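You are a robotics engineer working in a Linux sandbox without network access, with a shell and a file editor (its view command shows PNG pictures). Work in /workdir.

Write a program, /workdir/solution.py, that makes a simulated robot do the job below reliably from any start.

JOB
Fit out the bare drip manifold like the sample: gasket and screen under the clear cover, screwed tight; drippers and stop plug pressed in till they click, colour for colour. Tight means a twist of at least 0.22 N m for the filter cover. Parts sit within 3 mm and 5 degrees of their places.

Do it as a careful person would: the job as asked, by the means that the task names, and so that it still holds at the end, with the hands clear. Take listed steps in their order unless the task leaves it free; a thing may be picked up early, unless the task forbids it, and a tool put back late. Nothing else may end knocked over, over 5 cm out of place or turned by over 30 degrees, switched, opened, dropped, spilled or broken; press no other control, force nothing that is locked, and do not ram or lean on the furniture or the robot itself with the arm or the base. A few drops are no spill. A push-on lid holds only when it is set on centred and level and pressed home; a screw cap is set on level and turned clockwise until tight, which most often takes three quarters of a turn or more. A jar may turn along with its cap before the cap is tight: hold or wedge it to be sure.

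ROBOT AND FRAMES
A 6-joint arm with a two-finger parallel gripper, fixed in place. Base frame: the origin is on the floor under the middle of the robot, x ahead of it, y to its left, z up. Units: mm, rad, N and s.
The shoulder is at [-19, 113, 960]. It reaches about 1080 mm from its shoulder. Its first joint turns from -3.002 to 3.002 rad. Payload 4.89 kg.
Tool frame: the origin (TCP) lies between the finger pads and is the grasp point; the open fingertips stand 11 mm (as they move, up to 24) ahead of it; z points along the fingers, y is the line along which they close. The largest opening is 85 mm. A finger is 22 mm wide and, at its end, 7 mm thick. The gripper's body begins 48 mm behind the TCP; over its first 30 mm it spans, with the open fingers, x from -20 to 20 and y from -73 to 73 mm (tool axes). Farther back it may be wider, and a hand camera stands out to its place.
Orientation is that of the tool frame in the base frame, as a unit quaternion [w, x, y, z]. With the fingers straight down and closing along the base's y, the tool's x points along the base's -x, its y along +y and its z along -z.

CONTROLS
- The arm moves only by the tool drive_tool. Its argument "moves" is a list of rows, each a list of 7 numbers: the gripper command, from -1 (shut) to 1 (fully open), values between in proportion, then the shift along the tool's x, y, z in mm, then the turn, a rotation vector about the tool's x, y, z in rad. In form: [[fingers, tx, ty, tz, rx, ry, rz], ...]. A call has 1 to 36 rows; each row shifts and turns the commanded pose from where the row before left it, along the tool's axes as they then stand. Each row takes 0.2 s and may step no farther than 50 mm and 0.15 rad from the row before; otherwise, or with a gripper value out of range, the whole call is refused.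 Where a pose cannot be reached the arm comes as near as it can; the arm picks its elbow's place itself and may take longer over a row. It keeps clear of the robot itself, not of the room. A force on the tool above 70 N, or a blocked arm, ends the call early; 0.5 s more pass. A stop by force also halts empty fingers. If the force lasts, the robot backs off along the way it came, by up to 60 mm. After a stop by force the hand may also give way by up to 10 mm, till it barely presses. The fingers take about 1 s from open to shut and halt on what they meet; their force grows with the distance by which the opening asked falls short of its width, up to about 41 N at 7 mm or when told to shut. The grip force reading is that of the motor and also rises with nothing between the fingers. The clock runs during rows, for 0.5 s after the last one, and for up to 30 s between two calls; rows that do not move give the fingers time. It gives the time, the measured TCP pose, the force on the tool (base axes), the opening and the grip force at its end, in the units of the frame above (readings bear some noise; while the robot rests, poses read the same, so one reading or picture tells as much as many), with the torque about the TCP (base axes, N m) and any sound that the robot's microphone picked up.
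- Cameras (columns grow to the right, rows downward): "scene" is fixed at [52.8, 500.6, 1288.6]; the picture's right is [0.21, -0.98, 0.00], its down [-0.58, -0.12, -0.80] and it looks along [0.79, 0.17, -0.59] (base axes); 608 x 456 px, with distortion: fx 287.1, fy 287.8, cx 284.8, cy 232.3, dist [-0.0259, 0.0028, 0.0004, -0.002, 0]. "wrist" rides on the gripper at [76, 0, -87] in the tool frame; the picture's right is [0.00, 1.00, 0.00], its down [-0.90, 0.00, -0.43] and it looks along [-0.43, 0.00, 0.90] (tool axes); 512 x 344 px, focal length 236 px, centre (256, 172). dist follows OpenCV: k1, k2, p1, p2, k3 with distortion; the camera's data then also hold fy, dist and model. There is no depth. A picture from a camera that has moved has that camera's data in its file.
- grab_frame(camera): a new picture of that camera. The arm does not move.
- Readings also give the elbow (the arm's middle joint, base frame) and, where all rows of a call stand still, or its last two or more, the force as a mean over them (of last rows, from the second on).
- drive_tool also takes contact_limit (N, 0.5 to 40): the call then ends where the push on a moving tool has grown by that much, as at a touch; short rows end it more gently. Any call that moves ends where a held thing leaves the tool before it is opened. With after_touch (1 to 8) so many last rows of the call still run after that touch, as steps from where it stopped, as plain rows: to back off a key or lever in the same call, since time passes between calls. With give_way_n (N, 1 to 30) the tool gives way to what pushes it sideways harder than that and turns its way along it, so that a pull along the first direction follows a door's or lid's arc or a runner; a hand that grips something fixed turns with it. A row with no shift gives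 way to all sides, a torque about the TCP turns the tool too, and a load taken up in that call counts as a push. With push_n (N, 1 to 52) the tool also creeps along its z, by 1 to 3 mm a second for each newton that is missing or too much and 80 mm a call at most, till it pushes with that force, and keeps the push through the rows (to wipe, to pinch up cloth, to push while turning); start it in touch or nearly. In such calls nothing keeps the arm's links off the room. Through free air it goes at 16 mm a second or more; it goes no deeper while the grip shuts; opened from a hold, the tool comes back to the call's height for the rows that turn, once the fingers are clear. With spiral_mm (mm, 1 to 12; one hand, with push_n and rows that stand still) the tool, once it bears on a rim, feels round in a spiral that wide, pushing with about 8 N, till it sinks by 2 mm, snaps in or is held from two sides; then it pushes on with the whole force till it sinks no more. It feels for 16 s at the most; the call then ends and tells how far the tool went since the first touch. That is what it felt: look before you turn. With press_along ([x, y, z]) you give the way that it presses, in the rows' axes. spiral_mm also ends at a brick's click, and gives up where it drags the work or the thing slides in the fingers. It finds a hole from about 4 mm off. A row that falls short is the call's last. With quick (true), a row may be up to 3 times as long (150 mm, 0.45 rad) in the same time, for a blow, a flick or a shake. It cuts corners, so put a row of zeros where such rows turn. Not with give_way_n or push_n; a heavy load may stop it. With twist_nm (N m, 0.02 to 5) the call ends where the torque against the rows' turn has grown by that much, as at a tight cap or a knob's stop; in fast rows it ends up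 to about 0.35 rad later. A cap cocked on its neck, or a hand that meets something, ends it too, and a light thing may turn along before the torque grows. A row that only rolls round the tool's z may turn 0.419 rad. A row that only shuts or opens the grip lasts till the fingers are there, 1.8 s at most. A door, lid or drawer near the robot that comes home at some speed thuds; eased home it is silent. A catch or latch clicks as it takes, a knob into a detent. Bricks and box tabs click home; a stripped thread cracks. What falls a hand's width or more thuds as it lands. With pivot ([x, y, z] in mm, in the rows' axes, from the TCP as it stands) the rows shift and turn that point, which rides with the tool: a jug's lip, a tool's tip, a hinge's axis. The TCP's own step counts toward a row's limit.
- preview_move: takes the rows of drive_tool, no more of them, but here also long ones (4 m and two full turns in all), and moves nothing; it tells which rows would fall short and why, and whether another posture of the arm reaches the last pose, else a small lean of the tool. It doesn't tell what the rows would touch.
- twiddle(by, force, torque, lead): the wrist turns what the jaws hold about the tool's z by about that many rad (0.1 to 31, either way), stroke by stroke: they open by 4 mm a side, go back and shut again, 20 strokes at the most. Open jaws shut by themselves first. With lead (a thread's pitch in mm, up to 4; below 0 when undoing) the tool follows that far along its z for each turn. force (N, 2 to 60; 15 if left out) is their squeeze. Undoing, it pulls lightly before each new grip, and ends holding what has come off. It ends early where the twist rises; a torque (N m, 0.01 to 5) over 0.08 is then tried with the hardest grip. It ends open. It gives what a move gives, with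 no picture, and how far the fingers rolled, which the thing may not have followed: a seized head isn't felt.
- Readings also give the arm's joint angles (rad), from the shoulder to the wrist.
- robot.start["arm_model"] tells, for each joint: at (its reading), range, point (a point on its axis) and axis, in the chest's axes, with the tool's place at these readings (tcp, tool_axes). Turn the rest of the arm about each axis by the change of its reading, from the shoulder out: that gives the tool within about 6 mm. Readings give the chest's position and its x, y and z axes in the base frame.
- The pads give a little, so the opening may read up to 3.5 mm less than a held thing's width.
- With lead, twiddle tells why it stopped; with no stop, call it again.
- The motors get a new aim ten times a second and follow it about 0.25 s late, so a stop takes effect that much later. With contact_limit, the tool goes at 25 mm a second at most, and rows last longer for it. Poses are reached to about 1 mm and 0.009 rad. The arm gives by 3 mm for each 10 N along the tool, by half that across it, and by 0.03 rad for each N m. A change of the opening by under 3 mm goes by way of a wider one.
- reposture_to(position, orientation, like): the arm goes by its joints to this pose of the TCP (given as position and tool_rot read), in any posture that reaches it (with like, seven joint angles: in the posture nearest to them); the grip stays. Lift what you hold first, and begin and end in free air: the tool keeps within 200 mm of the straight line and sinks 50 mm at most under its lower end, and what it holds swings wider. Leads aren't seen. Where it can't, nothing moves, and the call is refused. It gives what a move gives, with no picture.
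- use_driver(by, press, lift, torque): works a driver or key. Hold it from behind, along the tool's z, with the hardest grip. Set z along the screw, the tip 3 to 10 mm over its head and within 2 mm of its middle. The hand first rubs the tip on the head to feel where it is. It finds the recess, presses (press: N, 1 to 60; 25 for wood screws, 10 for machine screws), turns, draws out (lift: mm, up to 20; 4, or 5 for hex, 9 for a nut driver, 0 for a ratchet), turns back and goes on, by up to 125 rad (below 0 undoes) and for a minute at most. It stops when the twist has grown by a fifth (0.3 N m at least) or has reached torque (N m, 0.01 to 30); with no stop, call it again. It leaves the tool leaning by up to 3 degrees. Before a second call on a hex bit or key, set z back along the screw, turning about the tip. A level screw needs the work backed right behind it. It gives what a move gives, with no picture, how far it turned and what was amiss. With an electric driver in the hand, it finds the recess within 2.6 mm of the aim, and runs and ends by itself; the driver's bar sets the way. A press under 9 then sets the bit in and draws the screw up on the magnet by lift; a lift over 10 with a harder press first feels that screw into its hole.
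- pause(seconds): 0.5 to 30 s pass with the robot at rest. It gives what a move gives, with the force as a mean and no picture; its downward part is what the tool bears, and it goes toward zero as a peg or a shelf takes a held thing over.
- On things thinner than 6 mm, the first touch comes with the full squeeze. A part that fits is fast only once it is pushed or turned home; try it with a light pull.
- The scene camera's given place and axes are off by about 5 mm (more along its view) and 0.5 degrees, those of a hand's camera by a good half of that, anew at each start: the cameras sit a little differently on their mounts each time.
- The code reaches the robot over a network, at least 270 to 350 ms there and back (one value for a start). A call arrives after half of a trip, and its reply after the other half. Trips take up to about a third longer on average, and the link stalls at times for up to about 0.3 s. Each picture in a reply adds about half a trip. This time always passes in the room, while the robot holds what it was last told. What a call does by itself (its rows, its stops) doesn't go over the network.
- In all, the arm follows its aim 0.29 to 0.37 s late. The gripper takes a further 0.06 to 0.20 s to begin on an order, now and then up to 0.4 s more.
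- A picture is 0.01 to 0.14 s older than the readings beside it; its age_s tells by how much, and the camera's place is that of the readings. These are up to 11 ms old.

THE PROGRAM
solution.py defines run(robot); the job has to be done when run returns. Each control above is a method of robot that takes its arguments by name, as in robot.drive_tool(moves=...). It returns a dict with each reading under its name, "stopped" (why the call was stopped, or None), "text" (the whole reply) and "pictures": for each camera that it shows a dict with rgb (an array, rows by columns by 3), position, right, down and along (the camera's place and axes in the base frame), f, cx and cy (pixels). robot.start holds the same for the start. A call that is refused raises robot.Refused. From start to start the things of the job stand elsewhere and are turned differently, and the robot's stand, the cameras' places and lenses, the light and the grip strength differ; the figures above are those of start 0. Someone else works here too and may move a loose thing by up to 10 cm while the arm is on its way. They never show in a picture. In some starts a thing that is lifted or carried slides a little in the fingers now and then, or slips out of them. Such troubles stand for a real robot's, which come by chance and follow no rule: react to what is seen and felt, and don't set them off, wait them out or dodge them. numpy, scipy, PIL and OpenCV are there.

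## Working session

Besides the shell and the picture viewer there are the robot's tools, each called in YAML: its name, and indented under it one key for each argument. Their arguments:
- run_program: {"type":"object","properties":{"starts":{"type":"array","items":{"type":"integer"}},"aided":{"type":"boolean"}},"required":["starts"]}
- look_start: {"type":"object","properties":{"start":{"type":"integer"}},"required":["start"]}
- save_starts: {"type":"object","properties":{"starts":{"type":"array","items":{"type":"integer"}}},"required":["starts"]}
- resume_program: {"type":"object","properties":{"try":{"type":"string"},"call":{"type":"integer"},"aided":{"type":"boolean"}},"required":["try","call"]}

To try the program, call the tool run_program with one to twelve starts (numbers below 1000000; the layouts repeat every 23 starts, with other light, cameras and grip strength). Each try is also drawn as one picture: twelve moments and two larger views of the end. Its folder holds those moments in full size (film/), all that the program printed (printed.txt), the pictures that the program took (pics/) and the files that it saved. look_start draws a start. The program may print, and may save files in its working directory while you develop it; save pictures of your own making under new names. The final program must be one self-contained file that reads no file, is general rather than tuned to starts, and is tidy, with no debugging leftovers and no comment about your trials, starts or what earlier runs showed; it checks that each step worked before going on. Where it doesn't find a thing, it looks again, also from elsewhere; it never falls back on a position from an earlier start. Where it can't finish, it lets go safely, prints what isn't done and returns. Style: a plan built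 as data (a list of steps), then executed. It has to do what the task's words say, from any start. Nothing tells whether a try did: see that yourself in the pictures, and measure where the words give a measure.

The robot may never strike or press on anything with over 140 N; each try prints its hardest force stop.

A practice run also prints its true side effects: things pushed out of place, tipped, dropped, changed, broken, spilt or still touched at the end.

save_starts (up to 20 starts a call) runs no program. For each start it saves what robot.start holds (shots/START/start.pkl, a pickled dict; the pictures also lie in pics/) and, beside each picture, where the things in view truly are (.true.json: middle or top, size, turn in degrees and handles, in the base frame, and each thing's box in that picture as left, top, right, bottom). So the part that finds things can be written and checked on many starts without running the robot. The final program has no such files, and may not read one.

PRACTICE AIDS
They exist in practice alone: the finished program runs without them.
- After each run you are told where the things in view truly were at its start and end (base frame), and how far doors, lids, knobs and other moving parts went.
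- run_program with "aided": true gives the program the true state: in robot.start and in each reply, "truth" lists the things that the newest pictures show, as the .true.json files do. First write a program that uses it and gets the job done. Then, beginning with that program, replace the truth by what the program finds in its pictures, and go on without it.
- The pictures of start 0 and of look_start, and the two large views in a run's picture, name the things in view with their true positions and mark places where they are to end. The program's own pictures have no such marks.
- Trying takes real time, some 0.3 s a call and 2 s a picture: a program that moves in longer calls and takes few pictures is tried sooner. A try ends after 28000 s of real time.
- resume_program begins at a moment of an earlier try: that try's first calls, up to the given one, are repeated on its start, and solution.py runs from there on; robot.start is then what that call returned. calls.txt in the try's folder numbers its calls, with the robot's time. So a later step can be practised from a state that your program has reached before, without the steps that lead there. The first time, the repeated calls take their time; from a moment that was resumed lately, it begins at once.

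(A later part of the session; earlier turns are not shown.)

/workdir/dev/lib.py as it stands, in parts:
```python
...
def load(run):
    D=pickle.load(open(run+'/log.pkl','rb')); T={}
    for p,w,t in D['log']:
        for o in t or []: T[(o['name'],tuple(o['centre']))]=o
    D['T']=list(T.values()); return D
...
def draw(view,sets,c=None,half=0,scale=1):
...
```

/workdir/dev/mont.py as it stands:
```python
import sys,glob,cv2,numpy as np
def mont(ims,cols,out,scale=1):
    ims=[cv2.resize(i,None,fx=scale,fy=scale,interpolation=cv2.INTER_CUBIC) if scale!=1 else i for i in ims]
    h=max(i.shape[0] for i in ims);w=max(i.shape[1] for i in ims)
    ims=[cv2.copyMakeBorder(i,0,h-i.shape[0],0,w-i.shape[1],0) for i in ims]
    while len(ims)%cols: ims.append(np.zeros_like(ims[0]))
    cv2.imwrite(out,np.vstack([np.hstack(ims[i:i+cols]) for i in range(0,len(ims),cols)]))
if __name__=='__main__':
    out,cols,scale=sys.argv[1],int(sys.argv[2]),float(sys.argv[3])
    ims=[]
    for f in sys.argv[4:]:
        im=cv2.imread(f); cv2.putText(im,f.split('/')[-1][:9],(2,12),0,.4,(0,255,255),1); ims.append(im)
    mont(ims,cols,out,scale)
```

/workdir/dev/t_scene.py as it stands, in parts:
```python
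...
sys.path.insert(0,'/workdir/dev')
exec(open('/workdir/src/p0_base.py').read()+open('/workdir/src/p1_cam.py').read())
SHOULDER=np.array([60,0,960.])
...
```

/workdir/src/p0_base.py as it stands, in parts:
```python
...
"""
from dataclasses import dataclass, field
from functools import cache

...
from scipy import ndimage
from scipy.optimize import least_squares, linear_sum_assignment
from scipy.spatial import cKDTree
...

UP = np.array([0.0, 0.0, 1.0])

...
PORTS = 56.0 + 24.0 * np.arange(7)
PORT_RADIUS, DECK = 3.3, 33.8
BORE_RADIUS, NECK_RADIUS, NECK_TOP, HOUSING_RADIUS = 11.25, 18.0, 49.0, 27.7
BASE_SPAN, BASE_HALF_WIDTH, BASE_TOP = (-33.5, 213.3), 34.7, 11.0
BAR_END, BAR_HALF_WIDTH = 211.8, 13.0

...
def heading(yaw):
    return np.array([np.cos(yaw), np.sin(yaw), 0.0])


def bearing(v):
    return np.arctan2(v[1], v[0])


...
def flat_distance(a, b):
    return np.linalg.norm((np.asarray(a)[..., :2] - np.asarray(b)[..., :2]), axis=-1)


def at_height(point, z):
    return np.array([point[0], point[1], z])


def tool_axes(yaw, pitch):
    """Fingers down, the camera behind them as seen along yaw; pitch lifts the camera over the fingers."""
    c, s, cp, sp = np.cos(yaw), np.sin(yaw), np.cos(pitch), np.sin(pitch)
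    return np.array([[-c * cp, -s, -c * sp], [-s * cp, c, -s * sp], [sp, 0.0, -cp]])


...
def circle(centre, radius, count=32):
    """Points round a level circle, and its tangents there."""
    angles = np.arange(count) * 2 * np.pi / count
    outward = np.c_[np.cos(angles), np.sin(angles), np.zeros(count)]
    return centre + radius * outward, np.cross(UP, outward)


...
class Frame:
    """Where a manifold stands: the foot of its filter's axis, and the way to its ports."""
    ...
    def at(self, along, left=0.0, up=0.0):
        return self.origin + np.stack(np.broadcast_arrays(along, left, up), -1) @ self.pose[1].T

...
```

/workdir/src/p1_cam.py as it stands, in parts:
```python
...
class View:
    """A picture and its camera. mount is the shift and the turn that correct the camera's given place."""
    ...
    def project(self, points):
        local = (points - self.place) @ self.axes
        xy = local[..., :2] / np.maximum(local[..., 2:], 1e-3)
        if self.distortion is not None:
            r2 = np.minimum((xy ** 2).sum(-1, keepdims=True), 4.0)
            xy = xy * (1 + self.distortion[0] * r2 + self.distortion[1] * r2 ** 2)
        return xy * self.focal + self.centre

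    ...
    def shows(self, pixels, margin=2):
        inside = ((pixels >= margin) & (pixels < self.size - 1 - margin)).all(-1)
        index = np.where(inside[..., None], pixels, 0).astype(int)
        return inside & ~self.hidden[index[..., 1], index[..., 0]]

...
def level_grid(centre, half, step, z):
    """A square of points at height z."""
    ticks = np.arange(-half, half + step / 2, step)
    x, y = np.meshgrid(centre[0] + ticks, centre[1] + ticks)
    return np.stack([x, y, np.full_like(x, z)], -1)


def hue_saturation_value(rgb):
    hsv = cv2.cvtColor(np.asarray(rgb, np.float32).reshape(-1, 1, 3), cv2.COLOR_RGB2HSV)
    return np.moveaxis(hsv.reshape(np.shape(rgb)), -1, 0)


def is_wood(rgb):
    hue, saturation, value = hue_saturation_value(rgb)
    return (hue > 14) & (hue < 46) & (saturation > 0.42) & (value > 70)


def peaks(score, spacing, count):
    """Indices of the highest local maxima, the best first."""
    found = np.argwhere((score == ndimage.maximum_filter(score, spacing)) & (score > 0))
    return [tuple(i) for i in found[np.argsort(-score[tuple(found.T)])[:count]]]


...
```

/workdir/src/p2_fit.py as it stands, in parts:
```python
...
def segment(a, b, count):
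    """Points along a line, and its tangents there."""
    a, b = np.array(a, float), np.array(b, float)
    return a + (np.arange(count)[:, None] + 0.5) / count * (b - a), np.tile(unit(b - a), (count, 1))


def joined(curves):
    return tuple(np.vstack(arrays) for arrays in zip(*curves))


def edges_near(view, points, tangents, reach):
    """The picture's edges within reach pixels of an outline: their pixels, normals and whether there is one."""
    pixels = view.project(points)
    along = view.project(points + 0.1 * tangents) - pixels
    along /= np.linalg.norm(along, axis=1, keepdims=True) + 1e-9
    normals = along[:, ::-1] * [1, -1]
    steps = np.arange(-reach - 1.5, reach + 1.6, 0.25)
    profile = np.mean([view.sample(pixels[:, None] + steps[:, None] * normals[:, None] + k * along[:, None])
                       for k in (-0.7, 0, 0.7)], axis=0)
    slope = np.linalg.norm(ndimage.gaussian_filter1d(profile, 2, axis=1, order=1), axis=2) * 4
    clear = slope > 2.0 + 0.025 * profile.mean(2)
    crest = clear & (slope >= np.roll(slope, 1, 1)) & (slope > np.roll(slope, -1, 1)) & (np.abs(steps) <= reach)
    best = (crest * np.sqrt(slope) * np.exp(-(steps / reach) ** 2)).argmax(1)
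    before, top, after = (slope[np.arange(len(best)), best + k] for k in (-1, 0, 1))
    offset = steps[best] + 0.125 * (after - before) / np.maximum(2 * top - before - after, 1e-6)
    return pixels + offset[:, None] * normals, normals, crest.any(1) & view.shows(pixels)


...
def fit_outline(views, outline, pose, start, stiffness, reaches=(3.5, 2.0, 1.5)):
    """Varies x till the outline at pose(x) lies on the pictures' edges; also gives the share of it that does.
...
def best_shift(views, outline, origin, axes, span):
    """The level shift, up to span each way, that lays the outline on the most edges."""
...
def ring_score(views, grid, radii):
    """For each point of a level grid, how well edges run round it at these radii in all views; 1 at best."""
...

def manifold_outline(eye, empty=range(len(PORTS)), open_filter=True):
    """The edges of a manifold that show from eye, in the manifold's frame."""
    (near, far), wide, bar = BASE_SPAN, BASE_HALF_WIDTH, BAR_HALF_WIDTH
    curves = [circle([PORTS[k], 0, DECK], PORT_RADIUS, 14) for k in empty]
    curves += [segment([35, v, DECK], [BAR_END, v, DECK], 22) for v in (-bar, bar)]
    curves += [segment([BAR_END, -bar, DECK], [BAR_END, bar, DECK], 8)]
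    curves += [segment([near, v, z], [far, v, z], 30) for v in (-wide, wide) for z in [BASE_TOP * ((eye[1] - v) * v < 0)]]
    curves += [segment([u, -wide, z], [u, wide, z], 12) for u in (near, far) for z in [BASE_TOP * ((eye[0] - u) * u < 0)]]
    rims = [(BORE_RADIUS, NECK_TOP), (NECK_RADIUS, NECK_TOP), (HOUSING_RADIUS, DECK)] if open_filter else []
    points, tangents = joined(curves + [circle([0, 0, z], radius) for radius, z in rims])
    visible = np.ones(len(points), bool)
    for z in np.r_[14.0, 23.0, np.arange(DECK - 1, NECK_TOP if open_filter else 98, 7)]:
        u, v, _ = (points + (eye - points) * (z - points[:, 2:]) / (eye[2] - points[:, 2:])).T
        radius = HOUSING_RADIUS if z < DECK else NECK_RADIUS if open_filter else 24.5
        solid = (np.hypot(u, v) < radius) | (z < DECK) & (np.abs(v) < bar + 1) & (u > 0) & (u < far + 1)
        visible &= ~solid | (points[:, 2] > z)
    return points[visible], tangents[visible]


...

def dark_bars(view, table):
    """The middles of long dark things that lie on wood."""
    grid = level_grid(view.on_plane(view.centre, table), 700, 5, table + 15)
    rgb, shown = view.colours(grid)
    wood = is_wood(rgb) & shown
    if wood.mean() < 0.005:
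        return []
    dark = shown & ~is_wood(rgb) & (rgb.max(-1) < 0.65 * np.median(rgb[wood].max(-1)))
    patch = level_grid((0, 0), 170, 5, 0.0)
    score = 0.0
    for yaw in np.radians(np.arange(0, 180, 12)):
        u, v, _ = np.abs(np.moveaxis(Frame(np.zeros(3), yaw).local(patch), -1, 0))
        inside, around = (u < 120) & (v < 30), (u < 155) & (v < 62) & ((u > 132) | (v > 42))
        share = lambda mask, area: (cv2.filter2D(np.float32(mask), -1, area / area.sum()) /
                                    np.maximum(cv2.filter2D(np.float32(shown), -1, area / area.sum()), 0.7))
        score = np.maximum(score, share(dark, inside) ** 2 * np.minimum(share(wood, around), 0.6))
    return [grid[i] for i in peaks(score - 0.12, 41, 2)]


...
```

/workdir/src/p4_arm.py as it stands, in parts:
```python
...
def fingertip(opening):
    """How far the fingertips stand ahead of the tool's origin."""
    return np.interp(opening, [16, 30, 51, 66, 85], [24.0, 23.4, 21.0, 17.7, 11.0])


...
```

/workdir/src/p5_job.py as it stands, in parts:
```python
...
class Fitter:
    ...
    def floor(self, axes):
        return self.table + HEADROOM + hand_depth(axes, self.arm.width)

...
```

```bash
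cd /workdir; cp -r src src_old; python - <<'E'
import re
s=open('src/p2_fit.py').read()
old=s[s.index('def manifold_outline('):s.index('def dark_bars(')]
new='''def manifold_outline(eye, fitted=()):
    """The edges of a manifold that show from eye, in its frame; fitted lists the shapes on it and their feet."""
    (near, far), wide, bar = BASE_SPAN, BASE_HALF_WIDTH, BAR_HALF_WIDTH
    curves = [circle([along, 0, DECK], PORT_RADIUS, 14) for along in PORTS]
    curves += [circle([0, 0, z], r) for r, z in ((BORE_RADIUS, NECK_TOP), (NECK_RADIUS, NECK_TOP), (HOUSING_RADIUS, DECK))]
    curves += [segment([35, v, DECK], [BAR_END, v, DECK], 22) for v in (-bar, bar)]
    curves += [segment([BAR_END, -bar, DECK], [BAR_END, bar, DECK], 8)]
    for v in (-wide, wide):
        z = BASE_TOP * ((eye[1] - v) * v < 0)
        curves.append(segment([near, v, z], [far, v, z], 30))
    for u in (near, far):
        z = BASE_TOP * ((eye[0] - u) * u < 0)
        curves.append(segment([u, -wide, z], [u, wide, z], 12))
    for shape, foot in fitted:
        points, tangents = shape.outline(eye - foot)
        curves.append((points + foot, tangents))
    points, tangents = joined(curves)
    hidden = behind(points, eye, [(HOUSING_RADIUS, 0, DECK), (NECK_RADIUS, 0, NECK_TOP)])
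    for shape, foot in fitted:
        hidden |= behind(points - foot, eye - foot, shape.drums + shape.blurred)
    for z in (14.0, 23.0, DECK - 1):
        u, v, _ = (points + (eye - points) * (z - points[:, 2:]) / (eye[2] - points[:, 2:])).T
        hidden |= (np.abs(v) < bar + 1) & (u > 0) & (u < far + 1) & (points[:, 2] < z)
    return points[~hidden], tangents[~hidden]


def fit_manifold(views, frame, fitted=(), span=0.0, pivot=90.0, yaw_stiffness=3.0):
    """The manifold's place near the given one, and the share of its outline that the pictures bear out."""
    def placed(x):
        return Frame(at_height(x[:2], frame.origin[2]) - pivot * heading(x[2]), x[2])

    outline = partial(manifold_outline, fitted=fitted)
    start = frame.at(pivot) + (best_shift(views, outline, *frame.pose, span) if span else 0)
    x, share = fit_outline(views, outline, lambda x: placed(x).pose, [*start[:2], frame.yaw], [0.05, 0.05, yaw_stiffness])
    return placed(x), share


'''
s=s.replace(old,new)
s=s.replace('''def edges_near(''','''def behind(points, eye, drums):
    """Which points are hidden from eye by drums (radius, bottom, top) that stand round the frame's z."""
    rays, hidden = eye - points, np.zeros(len(points), bool)
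    nearest = -(points[:, :2] * rays[:, :2]).sum(1) / ((rays[:, :2] ** 2).sum(1) + 1e-9)
    for radius, bottom, top in drums:
        ends = (np.array([[bottom + 0.3], [top - 0.3]]) - points[:, 2]) / (rays[:, 2] + 1e-9)
        first, last = np.sort(np.clip(ends, 0, 1), axis=0)
        passing = points + np.clip(nearest, first, last)[:, None] * rays
        hidden |= (last > first) & (np.hypot(passing[:, 0], passing[:, 1]) < radius - 0.3)
    return hidden


def edges_near(''')
open('src/p2_fit.py','w').write(s)
s=open('src/p0_base.py').read()
s=s.replace('from dataclasses import dataclass, field\nfrom functools import cache','from dataclasses import dataclass\nfrom functools import cache, partial').replace('import least_squares, linear_sum_assignment','import least_squares')
s=s.replace('UP = np.array([0.0, 0.0, 1.0])','UP, UPRIGHT = np.array([0.0, 0.0, 1.0]), np.eye(3)')
open('src/p0_base.py','w').write(s)
E
cat > src/p3_parts.py <<'E'


# ---------------------------------------------------------------- the parts

@dataclass(frozen=True)
class Shape:
    """A round part. Heights count from its foot; drums are (radius, bottom, top), rims (radius, height)."""
    drums: tuple
    rims: tuple = ()
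    blurred: tuple = ()  # drums that hide what is behind them but have no sharp outline
    clear: tuple = ()  # drums that can be seen through

    solids = property(lambda self: self.drums + self.blurred + self.clear)
    radius = property(lambda self: self.drums[0][0])
    face = property(lambda self: self.drums[0][2])  # the height of the face that shows its colour

    def outline(self, eye):
        """The edges that show from eye, in the part's frame."""
        curves, off_axis = [], max(np.hypot(*eye[:2]), 1e-6)
        for radius, bottom, top in self.drums:
            for z, open_to_view in ((bottom, eye[2] < bottom), (top, eye[2] > top)):
                points, tangents = circle([0, 0, z], radius, int(16 + radius))
                facing = open_to_view | (points[:, :2] @ eye[:2] > radius ** 2)
                curves.append((points[facing], tangents[facing]))
            if off_axis > radius + 0.2 * abs(eye[2]):
                for side in (-1, 1):
                    foot = radius * heading(bearing(eye) + side * np.arccos(radius / off_axis))
                    curves.append(segment(foot + bottom * UP, foot + top * UP, int(1 + (top - bottom) / 4)))
        curves += [circle([0, 0, z], radius, int(16 + radius)) for radius, z in self.rims if (eye[2] > z) == (z > 0)]
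        points, tangents = joined(curves)
        hidden = behind(points, eye, self.drums + self.blurred)
        return points[~hidden], tangents[~hidden]

    def surface(self, foot):
        return np.vstack([circle(foot + z * UP, radius, 16)[0] for radius, *ends in self.solids for z in ends])


@dataclass(frozen=True)
class Kind:
    """What the eye and the hand have to know of a part. Its foot's heights count from the table."""
    shape: Shape
    face_edges: tuple  # radii
    face_middle: float  # the radius at which its colour is read
    stands: tuple  # heights of its foot when it is loose
    entry: float  # the height of its foot when it meets the manifold
    seat: float  # the height of its foot when it is home
    fingertips: float  # how far over its foot the fingers end
    width: float  # the opening that reads when it is held
    opening: float  # the opening that goes round it

    def foot_in_hand(self, pitch):
        """Where its foot is in the tool frame when it is held upright with the tool at this pitch."""
        lowest_corner = np.array([-11.0 * np.sign(pitch), 0.0, fingertip(self.width)])
        aside = np.sign(pitch) * (11 * np.cos(pitch) - min(10 * abs(np.tan(pitch)), 3.0))
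        return lowest_corner + np.array([-aside, 0.0, -self.fingertips]) @ tool_axes(0.0, pitch)


GASKET = Kind(Shape(((25.5, 0, 4),), rims=((18.75, 4),)), (18.75, 25.5), 22.0,
              stands=(12,), entry=NECK_TOP, seat=34.0, fingertips=-2.0, width=50.9, opening=66.0)
SCREEN = Kind(Shape(((10.5, 0, 58),), rims=((7.85, 58), (7.85, 0))), (7.85, 10.5), 9.2,
              stands=(0,), entry=NECK_TOP, seat=34.0, fingertips=38.0, width=20.0, opening=38.0)
COVER = Kind(Shape(((24.3, 0, 14),), rims=((18.5, 14),), clear=((22.0, 14, 60),)), (18.5, 24.3), 21.5,
             stands=(0,), entry=NECK_TOP, seat=38.0, fingertips=33.0, width=43.6, opening=64.0)
PRESS_IN = Kind(Shape(((7.7, 10, 24),), blurred=((3.0, 24, 36), (3.0, 0, 10))), (7.7,), 5.3,
                stands=(0, 4), entry=DECK, seat=24.0, fingertips=12.5, width=15.5, opening=28.0)


def shade(rgb):
    """A colour as a point: its hue and saturation in the unit disc, and a little of its brightness."""
    hue, saturation, value = hue_saturation_value(rgb)
    return np.array([saturation * np.cos(np.radians(hue)), saturation * np.sin(np.radians(hue)), value / 600])


ORANGE, LIGHT_BLUE, DARK_GREY = shade([225, 115, 65]), shade([95, 150, 162]), shade([98, 100, 106])


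@dataclass(eq=False)
class Part:
    name: str
    kind: Kind
    along: float  # where it belongs on the manifold
    shade: np.ndarray
    foot: np.ndarray = None  # where it stands while it is loose
    fitted: bool = False

    seat = property(lambda self: np.array([self.along, 0.0, self.kind.seat]))


def ring_colour(views, centre, radius):
    """The colour that the views mostly show round a level circle."""
    points, colours = circle(centre, radius, 16)[0], []
    for view in views:
        rgb, shown = view.colours(points)
        if shown.mean() > 0.6:
            colours.append(np.median(rgb[shown], axis=0))
    return np.median(colours, axis=0) if colours else np.zeros(3)


def shade_at(views, kind, foot):
    return shade(ring_colour(views, foot + kind.shape.face * UP, kind.face_middle))


def ring_candidates(views, around, half, z, radii, count):
    grid = level_grid(around, half, 1.2, z)
    return np.reshape([grid[i] for i in peaks(ring_score(views, grid, radii) - 0.2, 9, count)], (-1, 3))


def fit_upright(views, kind, foot, span=0.0, rise_stiffness=0.05):
    """The foot of an upright part near the given place, and the share of its outline that the pictures bear out."""
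    start = foot + (best_shift(views, kind.shape.outline, foot, UPRIGHT, span) if span else 0)
    return fit_outline(views, kind.shape.outline, lambda x: (x, UPRIGHT), start, [0.05, 0.05, rise_stiffness])


def standing_parts(views, kind, around, half, table):
    """Yields the foot and the share of all that stands like a loose part of this kind."""
    z = table + np.mean(kind.stands) + kind.shape.face
    for face in ring_candidates(views, around, half, z, kind.face_edges, 36 if kind is PRESS_IN else 6):
        foot, share = fit_upright(views, kind, face - kind.shape.face * UP)
        stand = min(kind.stands, key=lambda height: abs(table + height - foot[2]))
        if share > 0.45 and abs(table + stand - foot[2]) < 3.5:
            yield fit_upright(views, kind, at_height(foot, table + stand), rise_stiffness=20)


# ---------------------------------------------------------------- room for the hand

def clutter_heights(views, grid):
    """How high things may stand on the table: as high as no view shows its wood through them."""
    def counts(z):
        looks = [view.colours(grid + z * UP) for view in views]
        return sum(is_wood(rgb) & shown for rgb, shown in looks), sum(shown for _, shown in looks)

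    wood, shown = counts(0)
    sure = ndimage.binary_opening((wood >= 2) & (wood > 0.6 * shown), iterations=2)
    table, heights = np.zeros(wood.shape, np.uint8), np.zeros(wood.shape)
    if sure.any():
        cv2.fillConvexPoly(table, cv2.convexHull(np.int32(np.argwhere(sure)[:, ::-1])), 1)
    covered = ndimage.binary_opening((table > 0) & (shown > 0) & (wood == 0), iterations=4)
    covered = ndimage.binary_dilation(covered, iterations=7)
    for z in range(10, 100, 10):
        wood, shown = counts(z)
        heights[ndimage.binary_opening(covered & (shown > 0) & (wood == 0), iterations=2)] = z + 5
    return heights


def assembly_heights(grid, frame, shapes, with_manifold=True):
    """The heights of a manifold and of the shapes that stand at the given feet in its frame."""
    local = frame.local(grid)
    u, v = local[..., 0], local[..., 1]
    layers = [np.zeros(u.shape)]
    if with_manifold:
        layers += [BASE_TOP * ((u > BASE_SPAN[0]) & (u < BASE_SPAN[1]) & (np.abs(v) < BASE_HALF_WIDTH)),
                   DECK * ((u > 0) & (u < BAR_END) & (np.abs(v) < BAR_HALF_WIDTH)),
                   DECK * (np.hypot(u, v) < HOUSING_RADIUS), NECK_TOP * (np.hypot(u, v) < NECK_RADIUS),
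                   INLET_TOP * ((np.abs(u) < 6) & (v > 0) & (v < INLET_END))]
    layers += [(foot[2] + top) * (flat_distance(local, foot) < radius)
               for shape, foot in shapes for radius, _, top in shape.solids]
    return np.max(layers, axis=0)


class Relief:
    """Heights on a level grid, and how near points come to them."""

    def __init__(self, grid, heights):
        self.corner, self.step = grid[0, 0], grid[0, 1, 0] - grid[0, 0, 0]
        distance = lambda mask: np.minimum(cv2.distanceTransform(np.uint8(mask), cv2.DIST_L2, 5), 100)
        self.gaps = self.step * np.stack([distance(heights <= z) - distance(heights > z) for z in range(0, 112, 2)])

    def crowding(self, points):
        """Next to 0 where the points stay clear, 1 where one touches, more the deeper it goes."""
        x, y, z = np.moveaxis((points - self.corner) / [self.step, self.step, 2], -1, 0)
        gap = ndimage.map_coordinates(self.gaps, [np.floor(z), y, x], order=1, mode="nearest").min(-1) - 1
        return np.exp(-np.maximum(gap, 0) / 4) - np.minimum(gap, 0) / 3
E
sed -i 's/^BAR_END, BAR_HALF_WIDTH = 211.8, 13.0/BAR_END, BAR_HALF_WIDTH, INLET_END, INLET_TOP = 211.8, 13.0, 42.0, 30.0/' src/p0_base.py
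cd dev; cat > t10.py <<'E'
from lib import *
np.set_printoptions(suppress=True,linewidth=200,precision=2)
cal=pickle.load(open('cal.pkl','rb')); ims=[]; out={}
for r,(m,o,y) in list(cal.items()):
    D=load(r); V=[View(p,m,w) for p,w,t in D['log']][-12:]; F=Frame(o,y); t0=time.time()
    g=level_grid(F.at(90),400,2.5,o[2]); H=clutter_heights(V,g); t1=time.time()
    im=cv2.applyColorMap(np.uint8(H*2.5),cv2.COLORMAP_VIRIDIS)
    for t in D['T']:
        f=Frame(np.array(t['centre']),np.radians(t['yaw'])); a,b=np.array(t['size'][:2])/2
        q=(f.at([a,a,-a,-a],[b,-b,-b,b])-g[0,0])[:,:2]/2.5
        cv2.polylines(im,[np.int32(q)],True,(0,0,255) if t['size'][2]>40 else (255,255,255),1)
    ims.append(im)
    S={}
    for k,kind in dict(p=PRESS_IN,g=GASKET,s=SCREEN,c=COVER).items():
        S[k]=[(f,s,shade_at(V,kind,f)) for f,s in standing_parts(V,kind,F.at(90),400,o[2])]
    out[r]=S
    print(r[-2:],{k:len(v) for k,v in S.items()},round(t1-t0,1),round(time.time()-t1,1),flush=True)
mont(ims,6,'../v/a.png'); pickle.dump(out,open('sight.pkl','wb'))
E
python t10.py
```

```text
23 {'p': 11, 'g': 2, 's': 1, 'c': 2} 2.5 12.6
24 {'p': 17, 'g': 4, 's': 2, 'c': 4} 2.8 14.3
25 {'p': 12, 'g': 2, 's': 2, 'c': 2} 2.5 12.2
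26 {'p': 16, 'g': 2, 's': 1, 'c': 2} 2.4 13.9
27 {'p': 11, 'g': 1, 's': 1, 'c': 2} 2.3 13.5
28 {'p': 15, 'g': 3, 's': 3, 'c': 3} 2.1 14.0
29 {'p': 12, 'g': 1, 's': 1, 'c': 2} 2.8 21.5
30 {'p': 15, 'g': 3, 's': 3, 'c': 4} 4.8 19.7
31 {'p': 17, 'g': 3, 's': 1, 'c': 2} 2.2 16.6
32 {'p': 13, 'g': 2, 's': 1, 'c': 2} 2.6 11.9
33 {'p': 9, 'g': 1, 's': 1, 'c': 2} 1.9 11.4
34 {'p': 12, 'g': 2, 's': 1, 'c': 2} 1.9 11.2
35 {'p': 10, 'g': 2, 's': 2, 'c': 2} 1.9 10.4
36 {'p': 10, 'g': 2, 's': 1, 'c': 2} 2.1 14.4
37 {'p': 16, 'g': 2, 's': 1, 'c': 2} 2.6 13.8
38 {'p': 14, 'g': 2, 's': 1, 'c': 2} 3.6 13.9
39 {'p': 10, 'g': 2, 's': 1, 'c': 2} 3.4 13.7
40 {'p': 14, 'g': 2, 's': 2, 'c': 2} 2.0 13.5
41 {'p': 12, 'g': 2, 's': 2, 'c': 2} 1.8 14.1
42 {'p': 14, 'g': 4, 's': 1, 'c': 3} 2.1 11.3
43 {'p': 14, 'g': 4, 's': 2, 'c': 4} 2.2 14.4
44 {'p': 12, 'g': 2, 's': 2, 'c': 2} 2.7 16.9
45 {'p': 10, 'g': 2, 's': 1, 'c': 2} 2.0 13.2
```

View /workdir/v/a.png

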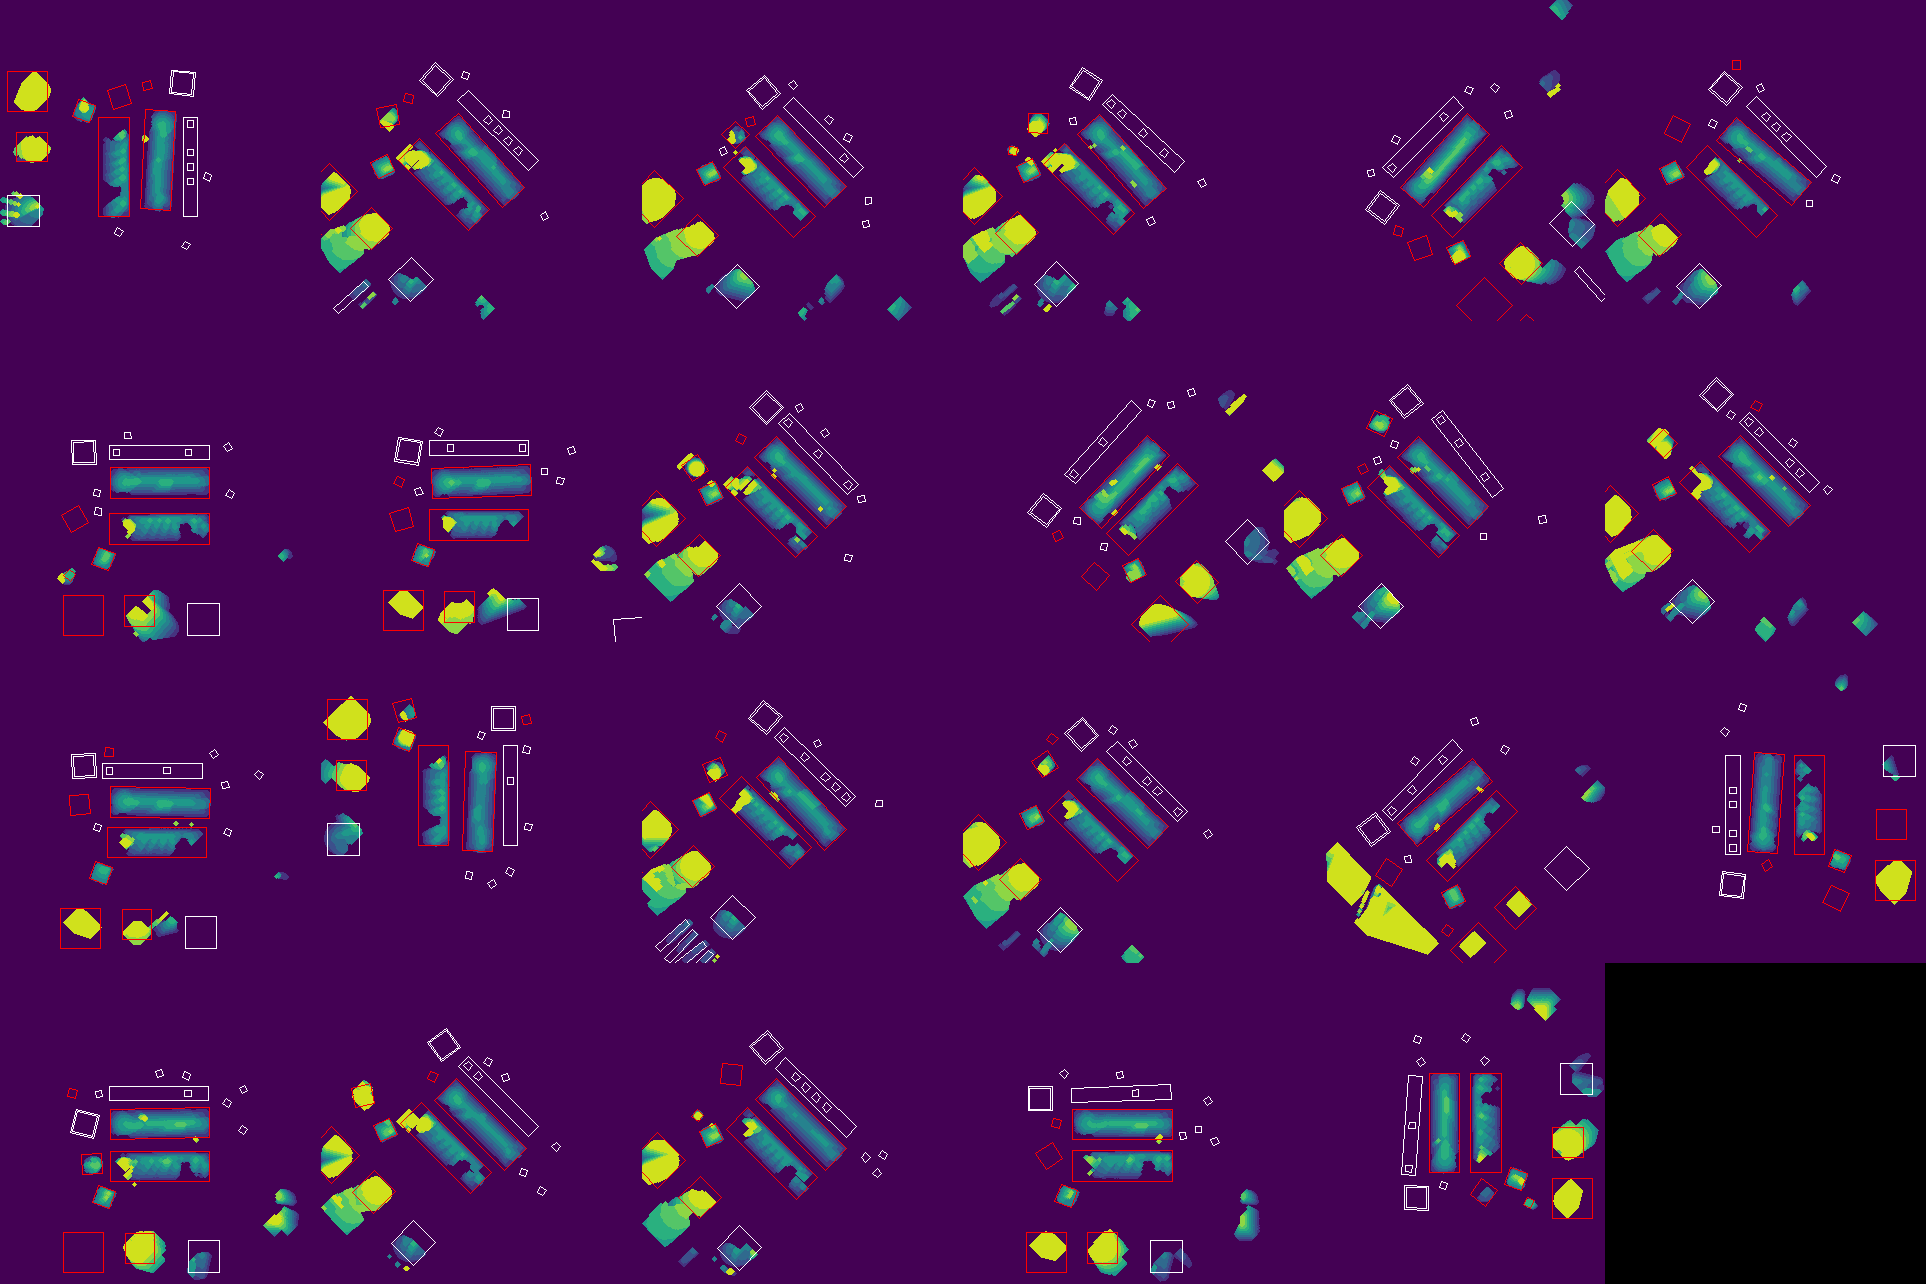

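```bash
cd /workdir/dev; cat > t11.py <<'E'
from lib import *
np.set_printoptions(suppress=True,linewidth=200,precision=2)
cal=pickle.load(open('cal.pkl','rb')); ims=[]
for r,(m,o,y) in list(cal.items()):
    D=load(r); V=[View(p,m,w) for p,w,t in D['log']][-12:]; F=Frame(o,y)
    pots=[t for t in D['T'] if 'pot' in t['name']]
    scr=[t for t in D['T'] if t['name'] in('filter screen','filter cover')]
    print(r[-2:],[(t['name'],F.local(np.array(t['centre']))[:2].round(),round(min(flat_distance(t['centre'],s['centre']) for s in scr))) for t in pots][:1])
    if r[-2:] in('29','39','41','34'):
        c=np.array(pots[0]['centre'])
        vs=[v for v in V if v.shows(v.project(c),5)]; vs.sort(key=lambda v:np.linalg.norm(v.place-c))
        for v in (vs+[V[-1]]*2)[:2]: ims.append(draw(v,[c[None]]))
mont(ims,4,'../v/a.png',.8)
E
python t11.py
```

```text
23 [('plastic plant pot', array([-64., 339.]), 229)]
24 [('plastic plant pot', array([-106.,  335.]), 240)]
25 [('plastic plant pot', array([-94., 333.]), 257)]
26 [('plastic plant pot', array([-91., 336.]), 148)]
27 [('plastic plant pot', array([-116.,  317.]), 215)]
28 [('plastic plant pot', array([-130.,  311.]), 229)]
29 [('plastic plant pot', array([-104.,  334.]), 106)]
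30 [('plastic plant pot', array([-117.,  317.]), 228)]
31 [('plastic plant pot', array([-101.,  323.]), 159)]
32 [('plastic plant pot', array([-108.,  313.]), 201)]
33 [('plastic plant pot', array([-96., 325.]), 202)]
34 [('plastic plant pot', array([-123.,  333.]), 221)]
35 [('plastic plant pot', array([-101.,  321.]), 310)]
36 [('plastic plant pot', array([-89., 480.]), 285)]
37 [('plastic plant pot', array([-119.,  323.]), 220)]
38 [('plastic plant pot', array([-101.,  324.]), 257)]
39 [('plastic plant pot', array([-90., 336.]), 93)]
40 [('plastic plant pot', array([-86., 338.]), 155)]
41 [('plastic plant pot', array([-106.,  321.]), 223)]
42 [('plastic plant pot', array([-121.,  319.]), 169)]
43 [('plastic plant pot', array([-99., 322.]), 151)]
44 [('plastic plant pot', array([-101.,  323.]), 240)]
45 [('plastic plant pot', array([-100.,  320.]), 108)]
```

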